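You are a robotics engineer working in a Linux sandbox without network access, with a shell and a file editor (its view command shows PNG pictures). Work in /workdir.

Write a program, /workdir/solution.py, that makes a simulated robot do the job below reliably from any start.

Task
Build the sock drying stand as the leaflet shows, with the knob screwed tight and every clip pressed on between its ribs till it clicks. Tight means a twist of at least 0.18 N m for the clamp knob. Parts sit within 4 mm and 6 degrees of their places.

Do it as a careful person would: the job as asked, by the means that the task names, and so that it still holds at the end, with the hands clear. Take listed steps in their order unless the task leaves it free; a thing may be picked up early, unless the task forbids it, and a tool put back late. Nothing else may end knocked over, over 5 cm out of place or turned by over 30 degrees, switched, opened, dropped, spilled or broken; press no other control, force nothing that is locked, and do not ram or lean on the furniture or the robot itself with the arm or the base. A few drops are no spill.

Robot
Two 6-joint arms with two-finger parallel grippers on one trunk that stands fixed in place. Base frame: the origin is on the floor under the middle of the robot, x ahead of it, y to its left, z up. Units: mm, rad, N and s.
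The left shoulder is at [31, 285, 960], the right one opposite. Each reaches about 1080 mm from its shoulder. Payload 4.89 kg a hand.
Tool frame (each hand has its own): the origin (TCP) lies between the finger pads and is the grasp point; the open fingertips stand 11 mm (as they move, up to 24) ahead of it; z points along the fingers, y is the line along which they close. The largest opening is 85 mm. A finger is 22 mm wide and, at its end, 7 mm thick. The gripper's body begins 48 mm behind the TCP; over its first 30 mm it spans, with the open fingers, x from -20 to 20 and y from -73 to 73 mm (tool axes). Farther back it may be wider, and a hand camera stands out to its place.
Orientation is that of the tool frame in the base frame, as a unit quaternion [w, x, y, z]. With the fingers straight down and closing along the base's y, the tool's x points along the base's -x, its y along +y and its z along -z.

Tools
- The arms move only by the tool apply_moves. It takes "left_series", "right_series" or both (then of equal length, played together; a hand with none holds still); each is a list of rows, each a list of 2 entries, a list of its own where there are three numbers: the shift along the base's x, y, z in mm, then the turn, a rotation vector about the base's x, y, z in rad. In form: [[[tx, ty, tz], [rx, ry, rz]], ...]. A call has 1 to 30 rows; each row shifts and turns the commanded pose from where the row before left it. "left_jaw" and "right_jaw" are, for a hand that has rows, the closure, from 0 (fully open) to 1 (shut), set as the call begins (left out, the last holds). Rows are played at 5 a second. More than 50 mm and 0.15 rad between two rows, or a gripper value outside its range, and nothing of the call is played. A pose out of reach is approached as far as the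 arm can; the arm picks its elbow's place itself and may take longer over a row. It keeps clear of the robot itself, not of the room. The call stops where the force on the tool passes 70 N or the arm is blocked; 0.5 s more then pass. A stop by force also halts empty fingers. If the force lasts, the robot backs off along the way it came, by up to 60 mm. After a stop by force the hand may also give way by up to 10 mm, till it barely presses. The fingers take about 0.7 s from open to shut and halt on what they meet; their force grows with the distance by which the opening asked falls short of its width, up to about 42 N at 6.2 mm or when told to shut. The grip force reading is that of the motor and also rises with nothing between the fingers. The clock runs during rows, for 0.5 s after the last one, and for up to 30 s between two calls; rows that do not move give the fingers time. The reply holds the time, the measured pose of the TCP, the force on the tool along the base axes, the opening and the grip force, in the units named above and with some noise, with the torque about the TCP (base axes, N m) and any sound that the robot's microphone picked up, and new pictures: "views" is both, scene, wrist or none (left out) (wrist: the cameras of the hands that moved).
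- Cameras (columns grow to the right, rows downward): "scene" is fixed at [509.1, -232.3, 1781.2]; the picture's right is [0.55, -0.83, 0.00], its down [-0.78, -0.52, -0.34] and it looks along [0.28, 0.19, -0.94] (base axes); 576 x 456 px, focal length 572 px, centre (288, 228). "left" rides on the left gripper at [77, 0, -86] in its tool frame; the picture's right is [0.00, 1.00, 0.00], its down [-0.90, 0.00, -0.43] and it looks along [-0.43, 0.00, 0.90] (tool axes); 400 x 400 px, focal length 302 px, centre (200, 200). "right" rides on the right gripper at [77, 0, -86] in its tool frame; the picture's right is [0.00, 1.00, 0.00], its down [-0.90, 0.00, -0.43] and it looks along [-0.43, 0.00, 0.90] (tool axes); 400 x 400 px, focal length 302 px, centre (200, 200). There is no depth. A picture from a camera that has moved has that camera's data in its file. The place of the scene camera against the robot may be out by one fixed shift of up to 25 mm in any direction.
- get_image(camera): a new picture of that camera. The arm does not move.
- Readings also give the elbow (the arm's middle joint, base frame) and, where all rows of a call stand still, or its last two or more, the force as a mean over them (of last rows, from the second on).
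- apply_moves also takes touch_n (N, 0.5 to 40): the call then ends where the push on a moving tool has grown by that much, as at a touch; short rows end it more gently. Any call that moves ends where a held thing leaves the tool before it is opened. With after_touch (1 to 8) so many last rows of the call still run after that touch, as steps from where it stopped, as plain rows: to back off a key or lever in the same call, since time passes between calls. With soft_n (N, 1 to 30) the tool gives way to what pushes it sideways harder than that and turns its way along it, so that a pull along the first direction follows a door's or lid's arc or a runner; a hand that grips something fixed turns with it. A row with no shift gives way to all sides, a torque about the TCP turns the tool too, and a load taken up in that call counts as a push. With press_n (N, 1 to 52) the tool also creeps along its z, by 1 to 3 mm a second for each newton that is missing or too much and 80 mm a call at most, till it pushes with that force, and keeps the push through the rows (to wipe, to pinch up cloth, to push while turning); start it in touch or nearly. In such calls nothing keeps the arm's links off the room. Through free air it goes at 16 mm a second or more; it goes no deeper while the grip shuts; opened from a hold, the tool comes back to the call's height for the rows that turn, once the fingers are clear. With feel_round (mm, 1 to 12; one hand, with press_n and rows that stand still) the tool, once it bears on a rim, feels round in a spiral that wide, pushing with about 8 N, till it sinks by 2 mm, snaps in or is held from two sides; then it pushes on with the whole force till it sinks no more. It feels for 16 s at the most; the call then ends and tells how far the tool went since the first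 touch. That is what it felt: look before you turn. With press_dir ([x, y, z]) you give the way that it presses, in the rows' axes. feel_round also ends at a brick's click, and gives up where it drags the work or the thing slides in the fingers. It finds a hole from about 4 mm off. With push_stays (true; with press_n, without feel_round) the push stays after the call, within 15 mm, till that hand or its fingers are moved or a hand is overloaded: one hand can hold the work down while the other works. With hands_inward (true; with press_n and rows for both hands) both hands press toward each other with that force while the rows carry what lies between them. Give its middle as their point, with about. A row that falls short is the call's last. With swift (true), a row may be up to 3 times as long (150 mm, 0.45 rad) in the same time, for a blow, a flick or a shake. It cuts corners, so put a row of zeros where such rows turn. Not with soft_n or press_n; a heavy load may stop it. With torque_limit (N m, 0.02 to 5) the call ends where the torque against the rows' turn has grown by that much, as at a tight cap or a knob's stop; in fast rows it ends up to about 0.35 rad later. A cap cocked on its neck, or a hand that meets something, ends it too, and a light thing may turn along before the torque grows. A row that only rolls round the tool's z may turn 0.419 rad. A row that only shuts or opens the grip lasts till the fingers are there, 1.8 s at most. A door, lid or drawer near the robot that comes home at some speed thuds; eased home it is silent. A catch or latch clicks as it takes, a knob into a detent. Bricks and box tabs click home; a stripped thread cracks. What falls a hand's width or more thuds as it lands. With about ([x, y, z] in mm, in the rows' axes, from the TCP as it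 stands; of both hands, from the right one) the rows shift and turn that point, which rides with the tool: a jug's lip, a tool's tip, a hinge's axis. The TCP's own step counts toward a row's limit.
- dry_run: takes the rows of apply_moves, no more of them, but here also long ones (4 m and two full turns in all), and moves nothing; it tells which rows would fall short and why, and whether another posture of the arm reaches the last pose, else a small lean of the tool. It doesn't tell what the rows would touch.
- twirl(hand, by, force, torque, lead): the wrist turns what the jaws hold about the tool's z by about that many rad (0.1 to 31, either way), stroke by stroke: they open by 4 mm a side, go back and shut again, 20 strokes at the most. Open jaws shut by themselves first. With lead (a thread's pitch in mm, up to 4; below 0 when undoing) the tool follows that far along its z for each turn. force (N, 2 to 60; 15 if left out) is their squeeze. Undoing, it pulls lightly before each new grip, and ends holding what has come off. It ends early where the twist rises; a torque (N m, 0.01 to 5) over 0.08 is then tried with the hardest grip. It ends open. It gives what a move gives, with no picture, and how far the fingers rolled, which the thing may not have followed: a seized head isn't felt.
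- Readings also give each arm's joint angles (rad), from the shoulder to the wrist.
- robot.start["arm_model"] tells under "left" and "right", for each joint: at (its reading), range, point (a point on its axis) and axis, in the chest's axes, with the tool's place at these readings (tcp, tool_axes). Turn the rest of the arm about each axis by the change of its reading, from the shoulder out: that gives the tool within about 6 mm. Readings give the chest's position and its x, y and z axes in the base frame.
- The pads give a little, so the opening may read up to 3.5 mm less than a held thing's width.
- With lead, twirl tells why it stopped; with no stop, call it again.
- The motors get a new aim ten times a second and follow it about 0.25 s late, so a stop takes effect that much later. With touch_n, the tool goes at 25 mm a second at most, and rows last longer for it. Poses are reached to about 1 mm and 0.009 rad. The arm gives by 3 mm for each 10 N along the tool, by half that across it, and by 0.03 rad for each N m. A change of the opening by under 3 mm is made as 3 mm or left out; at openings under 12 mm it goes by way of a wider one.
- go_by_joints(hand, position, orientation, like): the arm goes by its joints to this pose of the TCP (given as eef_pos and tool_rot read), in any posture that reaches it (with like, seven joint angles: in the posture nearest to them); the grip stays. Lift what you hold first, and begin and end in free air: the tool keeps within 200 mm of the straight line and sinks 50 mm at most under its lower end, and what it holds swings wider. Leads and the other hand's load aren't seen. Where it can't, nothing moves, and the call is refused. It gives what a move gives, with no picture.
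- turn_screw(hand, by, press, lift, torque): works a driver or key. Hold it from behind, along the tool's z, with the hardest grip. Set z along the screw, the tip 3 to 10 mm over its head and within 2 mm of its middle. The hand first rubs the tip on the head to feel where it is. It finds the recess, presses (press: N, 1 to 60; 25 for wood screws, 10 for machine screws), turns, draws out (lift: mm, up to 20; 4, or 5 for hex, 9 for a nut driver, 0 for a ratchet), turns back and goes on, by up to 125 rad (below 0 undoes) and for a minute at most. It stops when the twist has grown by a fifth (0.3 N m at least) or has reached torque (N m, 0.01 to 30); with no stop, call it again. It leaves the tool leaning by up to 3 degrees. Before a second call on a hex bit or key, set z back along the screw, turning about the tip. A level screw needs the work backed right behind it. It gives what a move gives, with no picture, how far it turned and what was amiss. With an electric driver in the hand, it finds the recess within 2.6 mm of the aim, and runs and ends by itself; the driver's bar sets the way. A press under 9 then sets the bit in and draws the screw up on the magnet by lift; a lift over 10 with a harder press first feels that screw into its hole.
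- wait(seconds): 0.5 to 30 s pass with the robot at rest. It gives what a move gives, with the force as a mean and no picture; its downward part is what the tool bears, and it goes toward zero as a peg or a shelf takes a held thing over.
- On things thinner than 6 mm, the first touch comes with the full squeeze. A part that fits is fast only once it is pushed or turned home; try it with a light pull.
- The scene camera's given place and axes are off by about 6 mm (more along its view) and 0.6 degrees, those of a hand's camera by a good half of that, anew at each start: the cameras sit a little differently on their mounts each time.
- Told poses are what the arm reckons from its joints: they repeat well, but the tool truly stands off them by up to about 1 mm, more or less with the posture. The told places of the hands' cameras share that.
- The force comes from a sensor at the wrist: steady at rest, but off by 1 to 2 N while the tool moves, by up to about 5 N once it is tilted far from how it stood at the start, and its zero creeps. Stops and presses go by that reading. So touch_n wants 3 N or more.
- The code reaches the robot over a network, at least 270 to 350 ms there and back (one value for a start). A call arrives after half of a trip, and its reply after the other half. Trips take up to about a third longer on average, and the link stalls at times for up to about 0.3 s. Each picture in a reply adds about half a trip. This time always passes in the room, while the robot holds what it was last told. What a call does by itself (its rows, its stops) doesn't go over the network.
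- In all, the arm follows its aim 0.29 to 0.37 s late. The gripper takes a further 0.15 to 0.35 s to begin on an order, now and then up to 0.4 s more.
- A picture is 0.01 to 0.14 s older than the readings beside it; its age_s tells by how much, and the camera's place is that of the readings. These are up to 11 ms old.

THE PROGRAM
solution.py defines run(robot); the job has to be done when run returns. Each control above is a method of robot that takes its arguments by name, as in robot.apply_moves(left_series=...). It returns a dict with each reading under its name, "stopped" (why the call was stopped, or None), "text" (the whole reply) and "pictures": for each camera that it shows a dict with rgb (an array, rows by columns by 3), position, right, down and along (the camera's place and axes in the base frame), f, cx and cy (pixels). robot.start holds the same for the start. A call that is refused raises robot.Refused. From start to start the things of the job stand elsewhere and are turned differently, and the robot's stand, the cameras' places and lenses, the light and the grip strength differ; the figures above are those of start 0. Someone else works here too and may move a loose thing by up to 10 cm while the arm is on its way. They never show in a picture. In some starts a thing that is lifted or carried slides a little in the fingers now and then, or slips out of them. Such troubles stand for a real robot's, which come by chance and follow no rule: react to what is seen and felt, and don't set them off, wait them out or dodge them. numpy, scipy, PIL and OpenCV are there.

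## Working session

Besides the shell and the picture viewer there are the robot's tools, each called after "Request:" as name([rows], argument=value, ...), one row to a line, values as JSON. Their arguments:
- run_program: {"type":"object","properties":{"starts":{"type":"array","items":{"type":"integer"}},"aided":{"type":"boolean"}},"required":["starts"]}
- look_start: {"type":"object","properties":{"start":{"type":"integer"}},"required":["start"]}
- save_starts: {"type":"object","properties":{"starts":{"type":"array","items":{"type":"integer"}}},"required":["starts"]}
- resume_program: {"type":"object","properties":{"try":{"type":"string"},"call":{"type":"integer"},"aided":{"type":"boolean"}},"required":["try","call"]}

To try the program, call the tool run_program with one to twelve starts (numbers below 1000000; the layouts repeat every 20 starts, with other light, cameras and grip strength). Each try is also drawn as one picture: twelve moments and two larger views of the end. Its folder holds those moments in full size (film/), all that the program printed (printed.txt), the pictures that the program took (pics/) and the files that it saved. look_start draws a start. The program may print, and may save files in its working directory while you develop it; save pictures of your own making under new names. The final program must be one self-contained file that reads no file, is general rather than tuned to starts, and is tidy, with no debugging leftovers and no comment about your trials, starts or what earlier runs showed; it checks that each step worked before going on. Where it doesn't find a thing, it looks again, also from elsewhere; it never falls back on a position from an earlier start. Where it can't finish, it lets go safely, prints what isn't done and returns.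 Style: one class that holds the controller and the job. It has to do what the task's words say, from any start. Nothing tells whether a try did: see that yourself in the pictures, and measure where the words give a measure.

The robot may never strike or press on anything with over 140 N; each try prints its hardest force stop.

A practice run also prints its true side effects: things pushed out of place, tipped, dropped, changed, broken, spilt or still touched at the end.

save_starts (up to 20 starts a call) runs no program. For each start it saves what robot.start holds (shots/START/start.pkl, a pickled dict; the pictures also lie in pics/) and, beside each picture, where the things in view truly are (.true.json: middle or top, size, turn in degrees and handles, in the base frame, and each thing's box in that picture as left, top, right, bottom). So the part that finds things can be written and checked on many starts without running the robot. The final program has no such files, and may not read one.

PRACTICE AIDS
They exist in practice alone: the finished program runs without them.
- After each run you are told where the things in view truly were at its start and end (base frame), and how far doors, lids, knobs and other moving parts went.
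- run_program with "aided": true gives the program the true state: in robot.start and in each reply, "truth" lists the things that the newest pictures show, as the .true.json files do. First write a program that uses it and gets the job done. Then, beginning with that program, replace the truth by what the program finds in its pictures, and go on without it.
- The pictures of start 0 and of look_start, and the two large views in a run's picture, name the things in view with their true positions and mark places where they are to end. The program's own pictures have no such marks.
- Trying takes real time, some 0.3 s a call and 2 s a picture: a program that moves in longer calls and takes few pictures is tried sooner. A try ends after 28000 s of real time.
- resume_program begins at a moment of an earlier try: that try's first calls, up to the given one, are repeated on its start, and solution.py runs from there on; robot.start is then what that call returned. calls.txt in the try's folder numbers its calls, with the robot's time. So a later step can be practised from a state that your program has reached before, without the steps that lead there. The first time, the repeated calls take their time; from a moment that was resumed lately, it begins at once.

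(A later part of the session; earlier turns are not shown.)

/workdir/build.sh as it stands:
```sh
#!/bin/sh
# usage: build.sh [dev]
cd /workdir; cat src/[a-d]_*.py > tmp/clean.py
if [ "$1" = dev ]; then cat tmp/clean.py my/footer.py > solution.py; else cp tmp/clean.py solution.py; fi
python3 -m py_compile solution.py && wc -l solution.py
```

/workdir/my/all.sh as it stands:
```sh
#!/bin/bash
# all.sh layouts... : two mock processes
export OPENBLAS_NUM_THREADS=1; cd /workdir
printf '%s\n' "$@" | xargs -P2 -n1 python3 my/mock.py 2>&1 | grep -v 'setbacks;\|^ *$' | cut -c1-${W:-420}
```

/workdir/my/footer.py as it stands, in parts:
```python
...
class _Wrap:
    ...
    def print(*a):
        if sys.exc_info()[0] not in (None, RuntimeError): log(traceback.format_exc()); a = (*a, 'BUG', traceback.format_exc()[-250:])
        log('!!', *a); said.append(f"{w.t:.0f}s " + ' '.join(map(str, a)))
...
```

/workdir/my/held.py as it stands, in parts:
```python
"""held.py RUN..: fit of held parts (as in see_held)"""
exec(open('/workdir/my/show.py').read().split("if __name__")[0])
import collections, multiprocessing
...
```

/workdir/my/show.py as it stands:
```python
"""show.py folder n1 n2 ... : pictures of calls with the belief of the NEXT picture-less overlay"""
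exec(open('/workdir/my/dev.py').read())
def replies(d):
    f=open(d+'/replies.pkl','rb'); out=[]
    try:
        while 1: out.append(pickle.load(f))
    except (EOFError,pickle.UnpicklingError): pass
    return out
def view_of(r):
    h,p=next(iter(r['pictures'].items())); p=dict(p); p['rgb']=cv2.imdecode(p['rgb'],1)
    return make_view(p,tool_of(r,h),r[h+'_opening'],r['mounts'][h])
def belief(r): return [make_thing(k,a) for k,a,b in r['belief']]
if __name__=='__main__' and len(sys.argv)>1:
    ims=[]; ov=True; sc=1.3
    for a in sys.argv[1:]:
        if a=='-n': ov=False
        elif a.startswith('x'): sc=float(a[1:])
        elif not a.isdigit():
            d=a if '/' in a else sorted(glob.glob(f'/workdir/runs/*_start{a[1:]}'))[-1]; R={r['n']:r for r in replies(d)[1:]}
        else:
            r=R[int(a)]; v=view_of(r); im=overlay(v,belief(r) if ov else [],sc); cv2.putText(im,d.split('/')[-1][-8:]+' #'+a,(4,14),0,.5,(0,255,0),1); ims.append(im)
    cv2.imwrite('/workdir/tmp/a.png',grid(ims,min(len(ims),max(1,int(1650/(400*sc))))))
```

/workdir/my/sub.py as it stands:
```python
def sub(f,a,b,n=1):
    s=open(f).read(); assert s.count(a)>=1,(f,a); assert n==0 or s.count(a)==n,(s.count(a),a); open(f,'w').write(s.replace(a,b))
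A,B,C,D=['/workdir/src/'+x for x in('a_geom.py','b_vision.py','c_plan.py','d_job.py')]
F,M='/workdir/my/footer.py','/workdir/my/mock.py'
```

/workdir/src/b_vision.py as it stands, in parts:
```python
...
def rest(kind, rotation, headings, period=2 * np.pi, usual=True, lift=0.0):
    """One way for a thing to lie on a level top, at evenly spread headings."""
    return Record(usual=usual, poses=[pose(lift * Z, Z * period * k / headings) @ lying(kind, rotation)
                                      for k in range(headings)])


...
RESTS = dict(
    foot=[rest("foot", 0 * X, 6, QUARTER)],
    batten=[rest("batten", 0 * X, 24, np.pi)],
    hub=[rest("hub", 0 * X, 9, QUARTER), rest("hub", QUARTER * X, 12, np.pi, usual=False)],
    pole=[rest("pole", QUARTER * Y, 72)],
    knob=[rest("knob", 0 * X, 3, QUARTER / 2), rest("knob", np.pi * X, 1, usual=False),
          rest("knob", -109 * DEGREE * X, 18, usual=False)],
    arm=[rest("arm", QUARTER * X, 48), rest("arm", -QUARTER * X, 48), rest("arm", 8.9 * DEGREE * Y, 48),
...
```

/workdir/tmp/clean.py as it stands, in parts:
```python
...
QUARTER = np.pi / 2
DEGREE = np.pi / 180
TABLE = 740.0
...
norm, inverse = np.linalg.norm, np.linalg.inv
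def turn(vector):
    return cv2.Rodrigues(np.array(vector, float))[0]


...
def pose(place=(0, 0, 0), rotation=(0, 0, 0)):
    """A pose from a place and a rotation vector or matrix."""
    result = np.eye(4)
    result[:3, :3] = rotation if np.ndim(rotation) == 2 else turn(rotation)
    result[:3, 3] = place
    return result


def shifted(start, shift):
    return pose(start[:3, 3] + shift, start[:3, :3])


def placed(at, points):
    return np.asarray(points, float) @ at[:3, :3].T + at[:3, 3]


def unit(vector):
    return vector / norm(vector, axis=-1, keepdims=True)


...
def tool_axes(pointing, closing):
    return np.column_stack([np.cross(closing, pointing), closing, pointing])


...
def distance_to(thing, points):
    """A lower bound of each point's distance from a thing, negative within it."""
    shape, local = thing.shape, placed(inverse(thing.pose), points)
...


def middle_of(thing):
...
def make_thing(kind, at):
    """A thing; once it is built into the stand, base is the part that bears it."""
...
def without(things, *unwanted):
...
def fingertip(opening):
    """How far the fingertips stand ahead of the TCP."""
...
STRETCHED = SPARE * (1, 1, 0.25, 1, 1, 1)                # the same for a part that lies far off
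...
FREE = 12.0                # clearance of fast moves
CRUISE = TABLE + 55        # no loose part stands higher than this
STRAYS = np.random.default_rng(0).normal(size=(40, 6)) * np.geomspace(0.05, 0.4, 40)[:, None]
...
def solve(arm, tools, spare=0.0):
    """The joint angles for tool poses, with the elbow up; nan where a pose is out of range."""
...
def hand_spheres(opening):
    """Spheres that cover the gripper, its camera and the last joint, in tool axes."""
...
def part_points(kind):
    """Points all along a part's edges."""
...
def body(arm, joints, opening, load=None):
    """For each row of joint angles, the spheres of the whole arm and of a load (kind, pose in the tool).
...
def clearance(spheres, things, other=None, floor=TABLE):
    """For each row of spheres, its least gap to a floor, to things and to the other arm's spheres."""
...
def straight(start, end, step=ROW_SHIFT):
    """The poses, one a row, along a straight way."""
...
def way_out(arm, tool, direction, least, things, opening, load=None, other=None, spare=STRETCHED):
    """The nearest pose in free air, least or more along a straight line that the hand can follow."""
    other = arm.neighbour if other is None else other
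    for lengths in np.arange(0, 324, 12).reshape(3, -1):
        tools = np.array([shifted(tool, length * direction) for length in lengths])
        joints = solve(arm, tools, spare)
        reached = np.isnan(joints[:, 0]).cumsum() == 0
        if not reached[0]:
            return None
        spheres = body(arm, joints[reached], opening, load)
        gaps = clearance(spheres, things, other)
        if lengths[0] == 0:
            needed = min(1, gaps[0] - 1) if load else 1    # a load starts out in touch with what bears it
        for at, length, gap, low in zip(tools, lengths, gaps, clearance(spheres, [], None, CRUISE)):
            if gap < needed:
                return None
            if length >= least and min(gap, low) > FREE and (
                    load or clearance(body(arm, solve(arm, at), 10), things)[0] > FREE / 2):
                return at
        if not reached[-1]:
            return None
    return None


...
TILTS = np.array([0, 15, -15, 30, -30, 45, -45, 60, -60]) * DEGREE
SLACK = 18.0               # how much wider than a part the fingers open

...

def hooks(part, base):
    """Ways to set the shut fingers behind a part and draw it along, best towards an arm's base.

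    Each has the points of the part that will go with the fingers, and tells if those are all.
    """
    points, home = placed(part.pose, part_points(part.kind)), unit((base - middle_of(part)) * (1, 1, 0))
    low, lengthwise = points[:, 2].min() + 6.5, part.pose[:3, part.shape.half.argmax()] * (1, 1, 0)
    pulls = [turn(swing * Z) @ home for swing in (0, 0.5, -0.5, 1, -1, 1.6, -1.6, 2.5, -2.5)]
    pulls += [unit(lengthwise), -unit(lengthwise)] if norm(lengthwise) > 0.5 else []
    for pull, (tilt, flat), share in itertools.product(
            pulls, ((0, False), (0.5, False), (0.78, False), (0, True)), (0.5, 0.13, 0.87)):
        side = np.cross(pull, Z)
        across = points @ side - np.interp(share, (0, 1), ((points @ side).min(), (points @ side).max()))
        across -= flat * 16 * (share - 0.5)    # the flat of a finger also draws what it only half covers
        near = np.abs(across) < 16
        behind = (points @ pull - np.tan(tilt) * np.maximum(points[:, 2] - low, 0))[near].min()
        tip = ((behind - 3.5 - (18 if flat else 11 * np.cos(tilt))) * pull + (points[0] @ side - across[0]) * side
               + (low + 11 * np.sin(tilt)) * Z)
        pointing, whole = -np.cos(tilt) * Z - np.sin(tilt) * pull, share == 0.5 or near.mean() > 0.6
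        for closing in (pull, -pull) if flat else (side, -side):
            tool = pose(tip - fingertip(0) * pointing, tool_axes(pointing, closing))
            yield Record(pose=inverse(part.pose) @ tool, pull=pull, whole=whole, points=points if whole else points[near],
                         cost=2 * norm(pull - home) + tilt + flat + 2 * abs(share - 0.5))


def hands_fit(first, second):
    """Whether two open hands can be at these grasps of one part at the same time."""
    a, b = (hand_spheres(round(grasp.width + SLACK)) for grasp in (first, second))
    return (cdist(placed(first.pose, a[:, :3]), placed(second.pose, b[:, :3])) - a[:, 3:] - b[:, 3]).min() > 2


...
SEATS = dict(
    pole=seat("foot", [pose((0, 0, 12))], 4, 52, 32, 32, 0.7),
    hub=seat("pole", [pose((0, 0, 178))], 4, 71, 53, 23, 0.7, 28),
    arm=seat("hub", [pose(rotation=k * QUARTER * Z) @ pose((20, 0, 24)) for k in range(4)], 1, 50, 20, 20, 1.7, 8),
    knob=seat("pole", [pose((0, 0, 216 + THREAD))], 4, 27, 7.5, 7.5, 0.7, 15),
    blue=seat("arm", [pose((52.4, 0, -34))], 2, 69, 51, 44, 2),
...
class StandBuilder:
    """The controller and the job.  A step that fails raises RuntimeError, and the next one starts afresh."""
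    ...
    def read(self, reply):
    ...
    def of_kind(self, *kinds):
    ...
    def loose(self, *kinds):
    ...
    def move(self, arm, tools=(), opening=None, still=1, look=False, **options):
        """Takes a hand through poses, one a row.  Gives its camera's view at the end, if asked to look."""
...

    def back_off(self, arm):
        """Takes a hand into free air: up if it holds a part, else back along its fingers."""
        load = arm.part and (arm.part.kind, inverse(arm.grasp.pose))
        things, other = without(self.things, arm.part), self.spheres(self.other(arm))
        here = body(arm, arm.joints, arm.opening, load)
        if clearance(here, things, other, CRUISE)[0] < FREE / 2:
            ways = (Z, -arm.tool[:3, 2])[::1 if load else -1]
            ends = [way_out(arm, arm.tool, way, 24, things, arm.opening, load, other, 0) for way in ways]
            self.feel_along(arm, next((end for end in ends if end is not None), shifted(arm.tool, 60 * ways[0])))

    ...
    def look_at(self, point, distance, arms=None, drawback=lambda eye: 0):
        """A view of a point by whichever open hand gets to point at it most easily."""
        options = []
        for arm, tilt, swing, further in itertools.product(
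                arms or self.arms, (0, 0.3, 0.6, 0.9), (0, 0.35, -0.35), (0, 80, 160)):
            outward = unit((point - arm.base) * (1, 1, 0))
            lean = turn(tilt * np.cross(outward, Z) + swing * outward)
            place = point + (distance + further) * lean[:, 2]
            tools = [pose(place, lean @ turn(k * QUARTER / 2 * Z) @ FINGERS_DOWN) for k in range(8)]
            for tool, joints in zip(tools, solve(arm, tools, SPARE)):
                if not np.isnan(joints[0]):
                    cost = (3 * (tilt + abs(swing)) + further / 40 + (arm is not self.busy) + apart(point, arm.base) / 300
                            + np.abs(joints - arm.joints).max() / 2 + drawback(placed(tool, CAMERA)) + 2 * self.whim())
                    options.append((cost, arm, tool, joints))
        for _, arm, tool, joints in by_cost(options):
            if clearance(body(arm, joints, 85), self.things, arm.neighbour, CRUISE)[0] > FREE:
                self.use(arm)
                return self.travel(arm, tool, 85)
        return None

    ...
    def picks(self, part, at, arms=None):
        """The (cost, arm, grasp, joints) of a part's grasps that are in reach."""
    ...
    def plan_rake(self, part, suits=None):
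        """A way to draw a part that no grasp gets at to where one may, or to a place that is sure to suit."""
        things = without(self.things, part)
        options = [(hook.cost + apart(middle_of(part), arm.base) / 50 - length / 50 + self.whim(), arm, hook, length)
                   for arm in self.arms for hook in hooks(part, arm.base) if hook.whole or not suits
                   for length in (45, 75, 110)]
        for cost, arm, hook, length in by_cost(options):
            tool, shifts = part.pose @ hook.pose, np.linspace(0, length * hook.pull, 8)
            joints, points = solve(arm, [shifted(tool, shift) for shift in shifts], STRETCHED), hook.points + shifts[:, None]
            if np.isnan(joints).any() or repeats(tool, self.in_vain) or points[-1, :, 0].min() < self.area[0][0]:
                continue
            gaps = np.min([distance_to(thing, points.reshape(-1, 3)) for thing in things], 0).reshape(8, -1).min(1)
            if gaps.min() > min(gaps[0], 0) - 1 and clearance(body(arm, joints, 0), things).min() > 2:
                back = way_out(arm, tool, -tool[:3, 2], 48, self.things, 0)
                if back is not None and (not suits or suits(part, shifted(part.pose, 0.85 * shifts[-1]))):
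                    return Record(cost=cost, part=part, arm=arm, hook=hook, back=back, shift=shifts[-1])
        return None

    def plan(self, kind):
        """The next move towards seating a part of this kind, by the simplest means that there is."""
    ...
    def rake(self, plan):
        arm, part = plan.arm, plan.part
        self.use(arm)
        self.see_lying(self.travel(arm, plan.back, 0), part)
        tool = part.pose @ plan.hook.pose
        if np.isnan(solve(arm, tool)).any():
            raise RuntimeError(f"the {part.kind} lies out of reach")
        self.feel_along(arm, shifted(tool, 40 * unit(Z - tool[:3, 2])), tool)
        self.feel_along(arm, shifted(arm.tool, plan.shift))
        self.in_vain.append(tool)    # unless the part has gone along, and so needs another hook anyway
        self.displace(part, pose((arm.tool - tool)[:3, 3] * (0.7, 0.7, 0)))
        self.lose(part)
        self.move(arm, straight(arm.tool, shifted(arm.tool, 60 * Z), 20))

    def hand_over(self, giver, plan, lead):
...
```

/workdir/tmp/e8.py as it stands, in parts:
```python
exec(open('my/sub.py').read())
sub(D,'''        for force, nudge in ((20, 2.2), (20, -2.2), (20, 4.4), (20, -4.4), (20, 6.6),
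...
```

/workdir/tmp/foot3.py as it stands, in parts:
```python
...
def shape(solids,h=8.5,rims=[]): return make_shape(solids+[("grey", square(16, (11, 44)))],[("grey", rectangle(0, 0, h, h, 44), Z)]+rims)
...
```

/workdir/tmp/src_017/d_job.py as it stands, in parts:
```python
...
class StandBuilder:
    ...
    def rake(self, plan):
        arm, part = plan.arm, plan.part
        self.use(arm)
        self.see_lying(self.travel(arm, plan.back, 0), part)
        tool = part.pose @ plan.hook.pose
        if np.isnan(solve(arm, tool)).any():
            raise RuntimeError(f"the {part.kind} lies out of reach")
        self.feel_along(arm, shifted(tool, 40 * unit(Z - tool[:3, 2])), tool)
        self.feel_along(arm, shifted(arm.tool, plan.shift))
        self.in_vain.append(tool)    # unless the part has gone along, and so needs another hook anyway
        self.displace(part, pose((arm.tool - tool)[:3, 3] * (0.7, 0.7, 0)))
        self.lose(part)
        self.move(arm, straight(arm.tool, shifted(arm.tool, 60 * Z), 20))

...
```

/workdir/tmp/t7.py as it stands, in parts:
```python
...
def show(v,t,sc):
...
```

```bash
cd /workdir; export OPENBLAS_NUM_THREADS=1; ./build.sh dev; time P=0.12 my/all.sh 0:1 1:2 2:1 3:1 4:1 5:1 6:2 7:1 9:1 12:2 14:1 17:1 2>&1 | cut -c1-170 | tail -26
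```

```text
2079 solution.py
== 0:1: built 15/15 screw 37.9 stops 24 presses 11 sim 1129s wall 48s 249s DROP arm; 260s moved arm; 433s slid; 555s slip blue; 620s slip blue; 753s DROP blue; 782s DROP 
      251s the arm slipped out of the hand. 261s the arm is not where it was. 555s the blue slipped out of the hand. 620s the blue slipped out of the hand. 755s the blue 
== 1:2: built 15/15 screw 37.9 stops 29 presses 8 sim 1297s wall 56s 67s DROP pole; 100s slip pole; 132s DROP pole; 253s slid; 255s DROP arm; 288s slip arm; 331s slip arm
      69s the pole slipped out of the hand. 100s the pole slipped out of the hand. 134s the pole slipped out of the hand. 257s the arm slipped out of the hand. 288s the a
== 2:1: built 15/15 screw 37.9 stops 33 presses 9 sim 796s wall 29s 158s slid; 249s DROP arm; 608s DROP blue; 689s slid 
      251s the arm slipped out of the hand. 611s the blue slipped out of the hand.
== 3:1: built 15/15 screw 37.9 stops 21 presses 32 sim 921s wall 32s 157s DROP arm; 259s DROP arm; 284s DROP arm; 459s slid; 507s DROP blue; 573s DROP blue 
      160s the arm slipped out of the hand. 261s the arm slipped out of the hand. 286s the arm slipped out of the hand. 509s the blue slipped out of the hand. 576s the bl
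== 5:1: built 15/15 screw 37.9 stops 31 presses 10 sim 1056s wall 53s 92s moved hub; 164s slip arm; 226s DROP arm; 303s DROP arm; 383s slip arm; 413s DROP arm; 757s moved
      94s the hub is not where it was. 164s the arm slipped out of the hand. 228s the arm slipped out of the hand. 305s the arm slipped out of the hand. 383s the arm slip
== 4:1: built 15/15 screw 37.9 stops 18 presses 8 sim 1293s wall 68s 129s DROP hub; 215s slid; 246s DROP arm; 417s DROP arm; 469s DROP arm; 547s DROP arm; 608s DROP arm; 
      132s the hub slipped out of the hand. 248s the arm slipped out of the hand. 419s the arm slipped out of the hand. 471s the arm slipped out of the hand. 549s the arm
== 7:1: built 6/15 screw 0.0 stops 17 presses 0 sim 1772s wall 121s 65s slip pole; 217s DROP arm; 291s DROP arm; 359s DROP arm; 432s slip arm; 469s DROP arm; 481s moved a
      65s the pole slipped out of the hand. 219s the arm slipped out of the hand. 293s the arm slipped out of the hand. 361s the arm slipped out of the hand. 432s the arm
== 6:2: built 14/15 screw 37.9 stops 22 presses 9 sim 1303s wall 152s 154s DROP arm; 187s DROP arm; 242s slid; 244s DROP arm; 392s moved knob; 417s slip knob; 436s slip k
      156s the arm slipped out of the hand. 189s the arm did not stay in its seat. 247s the arm slipped out of the hand. 395s the knob is not where it was. 417s the knob 
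== 9:1: built 15/15 screw 37.9 stops 15 presses 11 sim 1281s wall 59s 36s DROP hub; 265s slid; 271s DROP hub; 332s DROP hub; 394s DROP hub; 446s DROP arm; 497s DROP arm; 
      39s the hub slipped out of the hand. 273s the hub did not stay in its seat. 334s the hub did not stay in its seat. 397s the hub slipped out of the hand. 448s the ar
== 12:2: built 15/15 screw 37.9 stops 25 presses 14 sim 1189s wall 56s 39s slid; 98s moved pole; 211s DROP arm; 368s DROP arm; 446s DROP arm; 489s DROP arm; 530s slip arm
      102s the pole is not where it was. 213s the arm slipped out of the hand. 370s the arm slipped out of the hand. 448s the arm slipped out of the hand. 491s the arm sl
== 14:1: built 15/15 screw 37.9 stops 22 presses 32 sim 1230s wall 55s 39s DROP blue; 135s DROP hub; 216s DROP arm; 241s DROP arm; 333s slip arm; 390s DROP arm; 414s move
      41s the blue slipped out of the hand. 137s the hub slipped out of the hand. 218s the arm slipped out of the hand. 243s the arm slipped out of the hand. 333s the arm
== 17:1: built 15/15 screw 37.9 stops 33 presses 12 sim 1310s wall 62s 55s DROP knob; 255s DROP pole; 323s moved hub; 354s slid; 361s DROP hub; 452s DROP arm; 846s DROP b
      58s the knob slipped out of the hand. 257s the pole slipped out of the hand. 327s the hub is not where it was. 363s the hub did not stay in its seat. 454s the arm s
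real	6m53.117s
user	13m6.151s
sys	0m1.464s
```

```bash
cd /workdir; cat my/all.sh; ls tmp/mock* tmp/m_* 2>/dev/null | head; wc -l my/mock.py
```

```text
#!/bin/bash
# all.sh layouts... : two mock processes
export OPENBLAS_NUM_THREADS=1; cd /workdir
printf '%s\n' "$@" | xargs -P2 -n1 python3 my/mock.py 2>&1 | grep -v 'setbacks;\|^ *$' | cut -c1-${W:-420}
183 my/mock.py
```

```bash
cd /workdir; grep -n "folder\|log.txt\|tmp/" my/mock.py | head -5; ls -dt tmp/*/ | head -14
```

```text
179:        d = f'/workdir/tmp/m{lay}_{seed}'; os.makedirs(d, exist_ok=True)
tmp/src_017/
tmp/m6_2/
tmp/src_016/
tmp/m12_2/
tmp/m16_1/
tmp/m15_1/
tmp/m13_1/
tmp/m11_2/
tmp/m8_1/
tmp/m1_2/
tmp/src_010/
tmp/m17_1/
tmp/m14_1/
tmp/m12_1/
```

```bash
cd /workdir; grep '!!' tmp/m7_1/log.txt | cut -c1-80 | uniq -c | tail -22; grep -v '    #' tmp/m7_1/log.txt | tail -60 | cut -c1-200 | head -30; echo; grep '!!' tmp/m6_2/log.txt | cut -c1-80 | uniq -c | tail -8
```

```text
      1 !! Setback: the pole slipped out of the hand.
      5 !! Setback: the arm slipped out of the hand.
      1 !! Setback: the arm is not where it was.
      3 !! Setback: the arm slipped out of the hand.
      4 !! Setback: the knob slipped out of the hand.
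      1 !! Setback: the knob is not where it was.
      1 !! Not done: 1 x knob, 4 x blue, 4 x yellow, the knob is not tight.
  second_look knob@[654.0, -448.0, 764.0] -> [653.3, -448.0, 764.2] hd112.0 up[0.0, -0.95, -0.33] err[0.2, -0.1, 0.0] yaw113/112 tilt109/109
  restore knob@[653.0, -448.0, 764.0] -> None err[-0.3, -0.0, 0.0] yaw112/112 tilt109/109
rake knob@[653.0, -448.0, 764.0] right dir[0.01, 0.48, -0.88] shift[-3.0, -110.0, 0.0] n123
  refit knob@[653.0, -449.0, 764.0] -> fit(n104 s0.96 w0.93) err[-0.2, -0.5, 0.0] yaw112/112 tilt109/109
search 
  found_seated knob@[651.0, -525.0, 764.0] -> False err[-2.2, -77.4, 0.0] yaw112/112 tilt109/109
  second_look knob@[635.0, -560.0, 764.0] -> [635.4, -560.3, 764.2] hd91.8 up[-0.0, -0.95, -0.33] err[-0.4, 0.1, 0.0] yaw92/92 tilt109/109
  restore knob@[635.0, -560.0, 764.0] -> None err[-0.4, 0.1, 0.0] yaw92/92 tilt109/109
rake knob@[635.0, -560.0, 764.0] right dir[0.0, -0.0, -1.0] shift[20.0, 72.0, 0.0] n70
  refit knob@[636.0, -560.0, 764.0] -> fit(n94 s0.95 w0.88) err[0.2, 0.2, 0.0] yaw92/92 tilt109/109
search 
  found_seated knob@[650.0, -510.0, 764.0] -> False err[14.4, 50.8, 0.0] yaw92/92 tilt109/109
  second_look knob@[666.0, -538.0, 764.0] -> [665.7, -537.7, 764.2] hd10.4 up[0.0, -0.95, -0.33] err[0.0, -0.1, 0.0] yaw10/10 tilt109/109
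  restore knob@[666.0, -538.0, 764.0] -> None err[0.0, -0.1, 0.0] yaw10/10 tilt109/109
rake knob@[666.0, -538.0, 764.0] right dir[-0.0, -0.0, -1.0] shift[22.0, 108.0, 0.0] n123
  refit knob@[665.0, -538.0, 764.0] -> fit(n37 s1.00 w1.00) err[-0.3, -0.4, 0.0] yaw10/10 tilt109/109
search 
  found_seated knob@[681.0, -463.0, 764.0] -> False err[15.4, 74.9, 0.0] yaw10/10 tilt109/109
  second_look knob@[665.0, -429.0, 764.0] -> [664.5, -429.0, 764.2] hd69.3 up[0.0, -0.95, -0.33] err[-0.3, -0.2, 0.0] yaw69/70 tilt109/109
  restore knob@[665.0, -429.0, 764.0] -> None err[-0.3, -0.2, 0.0] yaw69/70 tilt109/109
rake knob@[665.0, -429.0, 764.0] right dir[0.0, 0.0, -1.0] shift[4.0, 110.0, 0.0] n123
  refit knob@[665.0, -429.0, 764.0] -> fit(n28 s0.94 w0.91) err[-0.2, -0.5, 0.0] yaw69/70 tilt109/109
search 
  found_seated knob@[668.0, -352.0, 764.0] -> False err[2.8, 76.5, 0.0] yaw69/70 tilt109/109
  second_look knob@[656.0, -321.0, 764.0] -> [656.0, -321.1, 764.2] hd92.1 up[-0.0, -0.95, -0.33] err[-0.0, -0.4, 0.0] yaw92/92 tilt109/109
  restore knob@[656.0, -321.0, 764.0] -> None err[-0.0, -0.4, 0.0] yaw92/92 tilt109/109
rake knob@[656.0, -321.0, 764.0] right dir[-0.0, 0.0, -1.0] shift[4.0, -110.0, 0.0] n123
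  refit knob@[656.0, -320.0, 764.0] -> fit(n54 s0.84 w0.70) err[0.1, 0.5, 0.0] yaw92/92 tilt109/109
search 
  found_seated knob@[659.0, -397.0, 764.0] -> False err[2.9, -76.5, 0.0] yaw92/92 tilt109/109

      1 !! Setback: the arm slipped out of the hand.
      1 !! Setback: the knob is not where it was.
      2 !! Setback: the knob slipped out of the hand.
      2 !! Setback: the blue slipped out of the hand.
      4 !! Setback: the yellow slipped out of the hand.
      1 !! Setback: force hand-arm.
     17 !! Setback: no hand can get at the yellow.
      1 !! Not done: 1 x yellow.
```

```bash
cd /workdir; grep -v '    #' tmp/m6_2/log.txt | grep -n -m1 -B14 -A5 'force hand-arm' | cut -c1-220; tail -22 tmp/m6_2/log.txt | cut -c1-100 | grep -v 'True'
```

```text
368-set_down right [783.9, -395.7, 740.0] hd180.0 up[0.0, 0.0, 1.0] [795.8, -376.1, 849.3] hd8.7 up[-0.5, -0.0, -0.87]
369-  see_held yellow@[784.0, -396.0, 812.0] -> None err[-0.0, -0.0, -0.1] yaw-180/180 tilt0/0
370-  refit yellow@[784.0, -396.0, 740.0] -> fit(n112 s0.94 w0.91) err[-0.4, 0.0, 0.1] yaw-179/180 tilt0/0
371-carry_out plan(yellow@[784.0, -396.0, 740.0] up[0.0, -0.0, 1.0] right w21 dir[-0.0, 0.0, -1.0] cost1.6 seat@[590.0, -31.0, 920.0])
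372-  refit yellow@[784.0, -396.0, 740.0] -> fit(n141 s0.99 w0.98) err[-0.0, -0.0, 0.1] yaw-180/180 tilt0/0
373-take right yellow@[784.0, -396.0, 740.0] .
374-seat_part right . [783.5, -395.7, 873.3] hd-178.7 up[0.0, 0.0, -1.0]
375-    ** mock: slid
376-    ** mock: DROP yellow
377-** dropped on purpose
378-!! Setback: the yellow slipped out of the hand.
379-search 
380-  found_seated yellow@[628.0, -28.0, 999.0] -> False err[-211.7, 61.2, 78.9] yaw-13/-13 tilt0/0
381-    ** mock: HIT hand-arm
382:!! Setback: force hand-arm.
383-search 
384-  found_seated yellow@[628.0, -28.0, 999.0] -> False err[-211.7, 61.2, 78.9] yaw-13/-13 tilt0/0
385-  second_look yellow@[809.0, -24.0, 793.0] -> [808.8, -24.4, 793.0] hd-102.1 up[0.0, -0.0, -1.0] err[0.1, 0.0, 0.0] yaw34/-146 tilt180/180
386-  restore yellow@[809.0, -24.0, 793.0] -> None err[-0.1, 0.0, 0.0] yaw34/-146 tilt180/180
387-carry_out plan(yellow@[928.0, -238.0, 748.0] up[-1.0, -0.0, -0.0] right w53 dir[-0.0, -0.0, -1.0] cost10.5 SETDOWN@[738.9, -354.2, 748.0] hd-90.0 up[-1.0, 0.0, 0.0])
!! Setback: no hand can get at the yellow.
    #399 t1302.5 cpu5.2 r n14 {} p[520.0, -450.0, 1050.0] F[0, 0, 0] Tz0.0 o85.0 g0  
!! Not done: 1 x yellow.
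END 1302.5203921567133 site [715.0, -60.0, 740.0] hd77.0 up[0.0, 0.0, 1.0]
   leaflet [1036.7, -3.9, 740.0] hd1.0 up[0.0, 0.0, 1.0] False
   batten [835.7, 389.3, 740.0] hd102.2 up[0.0, -0.0, 1.0] False
   wall [0.0, 810.0, 0.0] hd0.0 up[0.0, 0.0, 1.0] False
   foot [715.0, -60.0, 740.0] hd77.0 up[-0.0, -0.0, 1.0] False
```

```bash
cd /workdir; export OPENBLAS_NUM_THREADS=1; grep -B3 -A3 'HIT hand-arm' tmp/m6_2/log.txt | cut -c1-200; ls my; sed -n 60,135p my/mock.py | cut -c1-220
```

```text
search 
  found_seated yellow@[628.0, -28.0, 999.0] -> False err[-211.7, 61.2, 78.9] yaw-13/-13 tilt0/0
    #299 t915.1 cpu0.0 r n22 {} p[520.0, -450.0, 1050.0] F[0, 0, 0] Tz0.0 o0.0 g0  
    ** mock: HIT hand-arm
    #300 t919.3 cpu0.1 l n16 {'views': 'wrist', 'left_jaw': 0.0} p[640.0, 21.9, 968.6] F[0, 0, 0] Tz0.0 o85.0 g0 force hand-arm 
!! Setback: force hand-arm.
    #301 t921.5 cpu0.0 l n6 {'touch_n': 4.5} p[640.0, 21.9, 992.6] F[0, 0, 0] Tz0.0 o85.0 g0  
a.png
all.sh
b.png
base.py
cases.py
colour.py
cshow.py
dev.py
drops.py
e1.py
e2.py
e3.py
e4.py
e5.py
footer.py
held.py
heldscore.py
hyp.py
hyp2.py
ins.py
layouts.pkl
lean.py
lg.py
lights.py
mock.py
mont.py
moves.py
rect.py
s0.png
scenes0.png
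scenes1.png
scenes2.png
scenes3.png
score.py
sh.sh
show.py
stest.py
sub.py
survey.py
tb.py
tb2.py
tb3.py
tfind.py
                ways = RESTS[part.kind]; w = np.array([1 if x.usual else .15 for x in ways]); at = pose(rotation=s.rng.uniform(0, 7) * Z) @ ways[s.rng.choice(len(ways), p=w / w.sum())].poses[0]
            else:
                at = shifted(at, (0, 0, TABLE - placed(at, part.shape.corners)[:, 2].min())) if part.kind != 'arm' or at[2, 2] < .995 else pose(rotation=heading_of(at) * Z) @ RESTS['arm'][2].poses[0]
            a = s.rng.uniform(0, 7); r = radius * s.rng.uniform(.5, 1) + k / 3
            at = shifted(at, (centre + r * np.array([np.cos(a), np.sin(a), 0]) - placed(at, part.shape.middle)) * (1, 1, 0))
            pts = placed(at, part_points(part.kind))
            if pts[:, 0].min() > 620 and min(apart(pts.mean(0), x.base) for x in s.arms) < 1040 and min(distance_to(t, pts).min() for t in without(s.things, part)) > 4: part.pose = at; return
    def seat_for(s, part, at, tol):
        if part.kind not in SEATS: return None
        W = SEATS[part.kind]
        for b in s.things:
            if b.kind == W.base and (b.base or b.kind == 'foot'):
                for pl in W.poses:
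                    g = b.pose @ pl; rel = inverse(g) @ at
                    if part.kind == 'hub' and rel[2, 2] < -.9: continue
                    ang = norm(turn_between(np.eye(4), rel)[:2]) if part.kind == 'knob' else norm(turn_between(np.eye(4), rel))
                    if apart(rel[:3, 3], 0) < tol and ang < .08 and -12 < rel[2, 3] < W.entry + 10: return b, g, rel
    def floor(s, kind, rel):
        off = rel[:3, 3] + s.err; W = SEATS[kind]
        if kind in CLIPS: return W.rim if abs(off[1]) > 2.3 else 3 if abs(off[0]) < 1.25 else 5
        if kind == 'hub' and abs(off[:2]).max() > 4.5: return W.entry
        return 0 if abs(off[:2]).max() < dict(pole=.6, hub=.6, knob=.7, arm=1.7)[kind] else W.rim
    def hits(s, a, tool, joints):
        o = without(s.arms, a)[0]; sp = body(a, joints, a.opening); nh = len(hand_spheres(85))
        for t in s.things:
            if t is not a.part and clearance(sp, [t], None, 0)[0] < -1.5: return f'hand-{t.kind}'
        if clearance(sp * (1, 1, 1, .9), [])[0] < -.5: return 'hand-table'
        if clearance(sp, [], body(o, o.joints, o.opening)[0])[0] < -2: return 'hand-hand'
        if a.part and a.part is not o.part:
            at = tool @ a.rel; pts = placed(at, part_points(a.part.kind)); S = s.seat_for(a.part, at, 9)
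            if pts[:, 2].min() < TABLE - 1: return 'part-table'
            if S: return 'seated' if S[2][2, 3] < s.floor(a.part.kind, S[2]) - .3 else None
            for t in s.things:
                if t is not a.part and distance_to(t, pts).min() < -1: return f'{a.part.kind}-{t.kind}'
    def jaw(s, a, want):
        s.t += .7 * abs(want - a.opening) / 85 + .3
        if want > a.opening:
            part, a.part, a.opening = a.part, None, want
            if part and not any(x.part is part for x in s.arms) and not part.base:
                S = s.seat_for(part, part.pose, 9)
                if S and s.floor(part.kind, S[2]) < 6 and (part.kind not in ('blue', 'yellow') or a.clicked): part.base, part.pose = S[0], S[1]
                elif min(placed(part.pose, part.shape.corners)[:, 2]) > TABLE + 4: s.ev('DROP ' + part.kind); s.scatter(part, middle_of(part), 40, True)
            return
        if a.part: return
        for op in np.arange(a.opening, want, -.5):
            tip = fingertip(op); pad = box((-10, -5, 0, 5, 10), (op / 2,), tip - np.array([1, 4, 9, 15, 25, 35]))
            for t in s.things:
                if norm(middle_of(t) - a.tool[:3, 3]) > t.shape.radius + 60: continue
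                d = [distance_to(t, placed(a.tool, pad * (1, k, 1))).min() for k in (1, -1)]
                if d[0] + d[1] < .2 and max(d) < 6:
                    if t.kind == 'arm' and not t.base:
                        y = a.tool[:3, 1]; ax = max([k * t.pose[:3, i] for i in range(3) for k in (1, -1)], key=lambda v: v @ y); c = placed(a.tool, (tip - 5) * Z)
                        if ax @ y < .995: t.pose = pose(c, np.cross(ax, y)) @ pose(-c) @ t.pose; break
                    if not t.base and t.kind != 'foot' and not any(x.part is t for x in s.arms): t.pose = shifted(t.pose, a.tool[:3, 1] * (d[0] - d[1]) / 2)
                    a.part, a.rel, a.opening = t, inverse(a.tool) @ t.pose, op - .5 if t.kind != 'knob' or op > 44 else 34
                    s.err = s.rng.normal(0, .8, 3) * (1, 1, 0); a.clicked = False
                    a.slip = s.t + s.rng.uniform(1.5, 8) if s.rng.random() < s.p and not t.base and t.kind != 'foot' else 1e9
                    return
        a.opening = want
    def apply_moves(s, views='none', touch_n=None, press_n=None, feel_round=None, press_dir=None, torque_limit=None, **k):
        a = s.arms['right_series' in k]; rows = np.array(k[a.name + '_series'], float); stopped = None; text = ''; s.t += .85
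        if not 1 <= len(rows) <= 30 or norm(rows[:, 0], axis=1).max() > 50: raise s.Refused('rows')
        if a.name + '_jaw' in k: s.jaw(a, 85 * (1 - k[a.name + '_jaw']))
        if not a.part and len(rows) > 4 and not touch_n and s.rng.random() < s.p / 2:
            end = a.tool[:3, 3] + rows[:, 0].sum(0); c = [t for t in s.things if t.kind in SEATS and not t.base and norm(middle_of(t) - end) < 130 and not any(x.part is t for x in s.arms)]
            if c: t = min(c, key=lambda t: norm(middle_of(t) - end)); s.scatter(t, middle_of(t), 100); s.ev('moved ' + t.kind)
        cmd = a.tool
        for sh, ro in rows:
            roll = norm(np.cross(ro, cmd[:3, 2])) < .003
            if norm(ro) > (.419 if roll else .15): raise s.Refused('turn')
            n = 1 + int(norm(sh) / (1 if touch_n else 12))
            for _ in range(n):
                cmd = pose(cmd[:3, 3] + sh / n, turn(ro / n) @ cmd[:3, :3]); j = solve(a, cmd); s.t += max(.2, norm(sh) / 25 if touch_n else 0) / n
                if np.isnan(j[0]): s.ev('out of reach'); continue
                h = s.hits(a, cmd, j) if not (a.part and a.part.base) else None
                if h and a.opening < 1 and h[5:] in SEATS:
```

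```bash
cd /workdir; export OPENBLAS_NUM_THREADS=1; python3 - <<'EOF'
exec(open('my/sub.py').read())
sub(B,'''rest("knob", -109 * DEGREE * X, 18, usual=False)]''','''rest("knob", turn(-111 * DEGREE * X) @ turn(QUARTER / 4 * Z), 18, usual=False)]''')
EOF
cat > my/job.py <<'EOF'
"""job_at(folder, n): a StandBuilder with the belief at call n"""
exec(open('/workdir/my/show.py').read().split("if __name__")[0])
def job_at(d,n):
    RR=replies(d); R={r['n']:r for r in RR[1:]}
    job=StandBuilder(Record(start=RR[0])); r=R[min(k for k in R if k>=n and 'belief' in R[k])]
    job.read(R[n-1]); job.things=[]
    for k,a,b in r['belief']:
        t=make_thing(k,a); t.base=b or None; job.things.append(t)
    job.foot=job.of_kind('foot')[0]; job.site=job.foot.pose; job.area=np.array([630,-430.]),np.array([1070,550.])
    for t in job.things:
        if t.base: t.base=min(job.of_kind(SEATS[t.kind].base),key=lambda b:distance_to(b,[middle_of(t)])[0])
    job.busy=job.arms[1]
    return job,R
EOF
cat > tmp/e.py <<'EOF'
exec(open('/workdir/my/job.py').read())
job,R=job_at('tmp/m6_2',300); arm=job.arms[0]; t=arm.tool
print(arm.opening)
for sh,ro in R[300]['args']['left_series']:
    a=t; t=pose(t[:3,3]+sh,turn(ro)@t[:3,:3])
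    print(t[:3,3].round(),[round(float(clearance(body(arm,solve(arm,x),85),job.things)[0])) for x in straight(a,t,8)])
print([(x.kind,x.pose[:3,3].round().tolist()) for x in job.of_kind('arm')], [t['centre'] for t in R[300]['truth'] if 'arm' in t['name']])
EOF
python3 tmp/e.py
```

```text
32.0
[ 542.  427. 1043.] [196, 199, 202, 204, 207]
[ 564.  401. 1034.] [210, 214, 217, 221, 224]
[ 583.  373. 1025.] [228, 232, 236, 240, 244]
[ 601.  342. 1013.] [249, 253, 258, 263, 263]
[ 616.  308. 1001.] [260, 258, 255, 253, 250]
[628. 272. 987.] [248, 246, 243, 241, 239, 237]
[638. 238. 986.] [236, 236, 236, 236, 236]
[644. 203. 985.] [235, 235, 235, 235, 234]
[649. 167. 983.] [234, 233, 233, 233, 232]
[650. 129. 980.] [232, 231, 230, 230, 229]
[649.  91. 976.] [229, 228, 227, 226, 66]
[645.  52. 972.] [59, 52, 45, 38, 32]
[638.  12. 967.] [26, 20, 13, 6, -1, -6]
[628. -28. 962.] [-7, -8, -7, 0, 7, 14]
[628. -28. 962.] [14]
[628. -28. 962.] [14]
[('arm', [696.0, -56.0, 954.0]), ('arm', [735.0, -65.0, 954.0]), ('arm', [711.0, -80.0, 954.0]), ('arm', [720.0, -41.0, 954.0])] [array([715. , -60.1, 942. ]), array([794.9, -78.5, 952.5]), array([ 696.5, -140. ,  952.5]), array([635.1, -41.6, 952.5]), array([733.5,  19.8, 952.5])]
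```

```bash
cd /workdir; export OPENBLAS_NUM_THREADS=1; python3 - <<'EOF'
exec(open('my/sub.py').read())
sub(C,'''CRUISE = TABLE + 55 ''','''ANY_OPENING = (10, 48, 85)    # the empty fingers may open or shut wherever a fast move begins or ends
CRUISE = TABLE + 55 ''')
sub(C,"clearance(body(arm, solve(arm, at), 10), things)[0] > FREE / 2","clearance(body(arm, solve(arm, at), ANY_OPENING), things)[0] > FREE / 2")
sub(D,"clearance(body(arm, joints, 85), self.things, arm.neighbour, CRUISE)","clearance(body(arm, joints, ANY_OPENING), self.things, arm.neighbour, CRUISE)")
sub(D,"here = body(arm, arm.joints, arm.opening, load)","here = body(arm, arm.joints, arm.opening if load else ANY_OPENING, load)")
EOF
cat > tmp/e.py <<'EOF'
exec(open('/workdir/my/job.py').read())
job,R=job_at('tmp/m6_2',397)
part=job.loose('yellow') or [make_thing('yellow',pose((808.8,-24.4,793),turn(34*DEGREE*Z)@turn(np.pi*X)))]
part=part[0]; job.things=without(job.things,part)+[part]; things=without(job.things,part)
print(part.pose.round(2),[(t.kind,round(distance_to(t,placed(part.pose,part_points('yellow'))).min())) for t in things if t.kind=='foot'])
import collections; c=collections.Counter()
for arm in job.arms:
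  for hook in hooks(part,arm.base):
    tool,shifts=part.pose@hook.pose,np.linspace(0,45*hook.pull,8)
    joints,points=solve(arm,[shifted(tool,s) for s in shifts],STRETCHED),hook.points+shifts[:,None]
    if np.isnan(joints).any(): c['reach']+=1; continue
    gaps=np.min([distance_to(t,points.reshape(-1,3)) for t in things],0).reshape(8,-1).min(1)
    if not gaps.min()>min(gaps[0],0)-1: c['part blocked']+=1; continue
    w=min(things,key=lambda t:clearance(body(arm,joints,0),[t]).min())
    if clearance(body(arm,joints,0),things).min()<=2: c['hand '+w.kind]+=1; continue
    c['ok' if way_out(arm,tool,-tool[:3,2],48,job.things,0) is not None else 'no way out']+=1
print(c,len(job.picks(part,part.pose)))
c=collections.Counter()
for _,arm,g,j in job.picks(part,part.pose):
    w=min(things,key=lambda t:clearance(body(arm,j,g.width+SLACK),[t]).min()); c[w.kind,g.width,round(float(clearance(body(arm,j,g.width+SLACK),things)[0]))]+=1
print(c)
EOF
python3 tmp/e.py
```

```text
[[ 8.300e-01  5.600e-01  0.000e+00  8.088e+02]
 [ 5.600e-01 -8.300e-01 -0.000e+00 -2.440e+01]
 [ 0.000e+00  0.000e+00 -1.000e+00  7.930e+02]
 [ 0.000e+00  0.000e+00  0.000e+00  1.000e+00]] [('foot', 6)]
Counter({'part blocked': 186, 'reach': 79, 'hand arm': 54, 'hand blue': 49, 'hand yellow': 30, 'hand knob': 21, 'hand hub': 8, 'hand pole': 5}) 28
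Counter({('blue', 16, -16): 2, ('arm', 16, -29): 2, ('arm', 16, -46): 2, ('arm', 16, -11): 2, ('leaflet', 16, -32): 2, ('knob', 16, -31): 2, ('yellow', 16, -48): 2, ('knob', 16, -44): 2, ('yellow', 16, -32): 2, ('knob', 16, -50): 2, ('foot', 16, -6): 2, ('hub', 16, -56): 2, ('yellow', 16, -46): 2, ('leaflet', 16, -7): 1, ('foot', 16, -7): 1})
```

```bash
cd /workdir; export OPENBLAS_NUM_THREADS=1; python3 - <<'EOF'
exec(open('my/sub.py').read())
sub(C,"((0, False), (0.5, False), (0.78, False), (0, True))","((0, False), (0.5, False), (0.78, False), (1.05, False), (0, True))")
EOF
python3 tmp/e.py | tail -2 | head -1
cat > tmp/e2.py <<'EOF'
"""how often a clip that has fallen near the finished stand can be got at"""
exec(open('/workdir/my/job.py').read())
import collections, multiprocessing
job,R=job_at('tmp/m6_2',397)
job.things=without(job.things,*job.loose()); base=list(job.things); print([t.kind for t in base])
def work(k):
    rng=np.random.default_rng(k); kind='yellow'
    while 1:
        a,r=rng.uniform(0,7),rng.uniform(30,170); w=rng.choice(5,p=[.1,.6,.05,.15,.1])
        at=shifted(pose(rotation=rng.uniform(0,7)*Z)@RESTS[kind][w].poses[0],job.foot.pose[:3,3]*(1,1,0)+(r*np.cos(a),r*np.sin(a),12*(r<75)))
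        pts=placed(at,part_points(kind))
        if distance_to(job.foot,pts).min()>-.1 and pts[:,0].min()>620: break
    part=make_thing(kind,at); job.things=base+[part]; job.lost=[]; t0=time.time()
    try: p=job.plan(kind); res='rake' if hasattr(p,'hook') else 'direct' if p.seat else 'setdown'
    except RuntimeError: res='none'
    return res,round(np.degrees(a)%360),round(r),w,round(time.time()-t0,1)
with multiprocessing.Pool(2) as p: O=p.map(work,range(80),1)
print(collections.Counter(o[0] for o in O)); print([o[1:] for o in O if o[0]=='none']); print(max(o[4] for o in O))
EOF
time python3 tmp/e2.py | sed 's/np.int64//g' | cut -c1-700
```

```text
Counter({'part blocked': 226, 'reach': 117, 'hand arm': 56, 'hand blue': 49, 'hand yellow': 35, 'hand knob': 21, 'hand leaflet': 12, 'hand pole': 12, 'hand hub': 8, 'hand foot': 3, 'no way out': 1}) 28
['leaflet', 'batten', 'hub', 'pole', 'arm', 'arm', 'blue', 'blue', 'yellow', 'yellow', 'wall', 'foot', 'arm', 'arm', 'knob', 'blue', 'blue', 'yellow']
Counter({'setdown': 39, 'none': 22, 'direct': 12, 'rake': 7})
[(220, 34, 3, 5.2), (18, 102, 4, 6.9), (349, 70, 1, 5.8), (23, 59, 3, 7.9), (339, 53, 1, 5.5), (191, 47, 1, 5.1), (19, 43, 3, 8.0), (1, 57, 4, 7.9), (272, 36, 0, 4.5), (161, 40, 4, 3.8), (99, 50, 1, 5.4), (49, 66, 1, 7.0), (3, 41, 1, 5.4), (204, 46, 3, 3.8), (291, 32, 4, 5.2), (339, 50, 1, 5.8), (210, 59, 1, 2.9), (166, 48, 1, 4.5), (88, 34, 3, 5.4), (86, 51, 1, 5.0), (284, 53, 3, 6.2), (9, 40, 4, 7.6)]
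8.0
real	1m16.473s
user	2m27.514s
sys	0m0.175s
```

```bash
cd /workdir; export OPENBLAS_NUM_THREADS=1; python3 - <<'EOF'
exec(open('my/sub.py').read())
s=open(C).read()
a=s.index("def hooks(part, base):"); b=s.index("def hands_fit(")
s=s[:a]+'''def hooks(part, base):
    """Ways to set the shut fingers behind a part and sweep it along, best towards an arm's base.

    Each has the points of the part that will go with the fingers, and tells if those are all.
    """
    points, home = placed(part.pose, part_points(part.kind)), unit((base - middle_of(part)) * (1, 1, 0))
    low, lengthwise = points[:, 2].min() + 6.5, part.pose[:3, part.shape.half.argmax()] * (1, 1, 0)
    pulls = [turn(swing * Z) @ home for swing in (0, 0.5, -0.5, 1, -1, 1.6, -1.6, 2.5, -2.5)]
    pulls += [unit(lengthwise), -unit(lengthwise)] if norm(lengthwise) > 0.5 else []
    fingers = hand_spheres(0)[hand_spheres(0)[:, 3] < 10]
    for pull, (tilt, lean, flat), share in itertools.product(pulls, SWEEPS, (0.5, 0.13, 0.87)):
        side, toward = np.cross(pull, Z), turn(lean * Z) @ pull
        axes = tool_axes(-np.cos(tilt) * Z - np.sin(tilt) * toward, toward if flat else np.cross(toward, Z))
        across = points @ side - np.interp(share, (0, 1), ((points @ side).min(), (points @ side).max()))
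        across -= flat * 16 * (share - 0.5)    # the flat of a finger also draws what it only half covers
        near, centres = np.abs(across) < 16, fingers[:, :3] @ axes.T
        place = ((points[0] - fingertip(0) * axes[:, 2]) @ side - across[0]) * side
        place += (low - (centres[:, 2] - fingers[:, 3]).min()) * Z
        ways = points[:, None] - centres - place
        meets = np.hypot(ways @ side, ways @ Z) < fingers[:, 3] + 9
        place += ((ways @ pull - fingers[:, 3])[meets].min(initial=1e4) - 3.5) * pull
        whole = share == 0.5 or near.mean() > 0.6
        for roll in (0, np.pi):
            yield Record(pose=inverse(part.pose) @ pose(place, axes @ turn(roll * Z)), pull=pull, whole=whole,
                         points=points if whole else points[near],
                         cost=2 * norm(pull - home) + tilt + abs(lean) + flat + 2 * abs(share - 0.5))


'''+s[b:]
s=s.replace('''SLACK = 18.0 ''','''SWEEPS = [(0, 0, True), (0, 0, False), (0.5, 0, False)] + [    # tilt, its heading from the pull, and if flat side on
    (tilt, k * QUARTER, False) for tilt in (0.78, 1.05) for k in (0, 1, -1, 2)]
SLACK = 18.0 ''')
open(C,'w').write(s)
sub(D,'''                back = way_out(arm, tool, -tool[:3, 2], 48, self.things, 0)
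                if back is not None and (not suits or suits(part, shifted(part.pose, 0.85 * shifts[-1]))):
''','''                back = way_out(arm, tool, -tool[:3, 2], 48, self.things, 0)
                if back is not None and (not suits or suits(part, shifted(part.pose, 0.85 * shifts[-1]))):
''')
sub(D,'''        self.move(arm, straight(arm.tool, shifted(arm.tool, 60 * Z), 20))
''','''        self.back_off(arm, upward=True)
''')
sub(D,'''    def back_off(self, arm):
        """Takes a hand into free air: up if it holds a part, else back along its fingers."""''','''    def back_off(self, arm, upward=False):
        """Takes a hand into free air: by choice up if it holds a part, else back along its fingers."""''')
sub(D,"[::1 if load else -1]","[::1 if load or upward else -1]")
EOF
time python3 tmp/e2.py | sed 's/np.int64//g' | cut -c1-700 | tail -3
```

```text
Counter({'setdown': 39, 'rake': 29, 'direct': 12})
[]
7.5
real	0m49.058s
user	1m30.357s
sys	0m0.188s
```

```bash
cd /workdir; export OPENBLAS_NUM_THREADS=1; sed -i 's/shifted(tool, 40 \* unit(Z - tool\[:3, 2\]))/shifted(tool, 25 * unit(Z - tool[:3, 2]))/' src/d_job.py; ./build.sh dev; time P=0.12 W=200 my/all.sh 7:1 6:2 0:2 1:3 2:2 3:2 4:2 5:2 9:2 12:3 14:2 17:2 2>&1 | grep '^==' | cut -c1-80; grep -c HIT tmp/m{7_1,6_2,0_2,1_3,2_2,3_2,4_2,5_2,9_2,12_3,14_2,17_2}/log.txt | tr '\n' ' '; cat tmp/m{7_1,6_2,0_2,1_3,2_2,3_2,4_2,5_2,9_2,12_3,14_2,17_2}/log.txt | grep '!!' | sed 's/the \(arm\|hub\|pole\|knob\|blue\|yellow\)/the X/' | sort | uniq -c | sort -rn | cut -c1-120
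```

```text
2085 solution.py
== 7:1: built 15/15 screw 37.9 stops 26 presses 35 sim 1369s wall 66s 65s slip p
== 0:2: built 15/15 screw 37.9 stops 49 presses 12 sim 1348s wall 105s 240s slid
== 1:3: built 15/15 screw 37.9 stops 26 presses 11 sim 1162s wall 53s 67s DROP p
== 6:2: built 14/15 screw 37.9 stops 22 presses 8 sim 1293s wall 244s 154s DROP 
== 2:2: built 15/15 screw 37.9 stops 22 presses 35 sim 957s wall 34s 237s DROP a
== 3:2: built 15/15 screw 37.9 stops 35 presses 11 sim 1118s wall 60s 152s moved
== 4:2: built 15/15 screw 37.9 stops 26 presses 9 sim 1367s wall 65s 84s moved p
== 5:2: built 15/15 screw 37.9 stops 23 presses 8 sim 941s wall 41s 102s slip hu
== 9:2: built 15/15 screw 37.9 stops 29 presses 37 sim 1494s wall 66s 36s DROP h
== 12:3: built 15/15 screw 37.9 stops 26 presses 12 sim 1062s wall 46s 39s slid;
== 14:2: built 15/15 screw 37.9 stops 48 presses 17 sim 1123s wall 49s 39s DROP 
== 17:2: built 15/15 screw 37.9 stops 44 presses 37 sim 1739s wall 133s 56s DROP
tmp/m7_1/log.txt:0 tmp/m6_2/log.txt:3 tmp/m0_2/log.txt:0 tmp/m1_3/log.txt:0 tmp/m2_2/log.txt:0 tmp/m3_2/log.txt:0 tmp/m4_2/log.txt:0 tmp/m5_2/log.txt:0 tmp/m9_2/log.txt:0 tmp/m12_3/log.txt:0 tmp/m14_2/log.txt:0 tmp/m17_2/log.txt:1      93 !! Setback: the X slipped out of the hand.
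     23 !! Setback: the X is not where it was.
     17 !! Setback: no hand can get at the X.
     11 !! The stand is built.
      5 !! Setback: the fingers did not get the X.
      3 !! Setback: the X did not stay in its seat.
      2 !! Setback: the X does not go into its seat.
      1 !! Not done: 1 x yellow.
real	8m45.580s
user	15m55.553s
sys	0m1.749s
```

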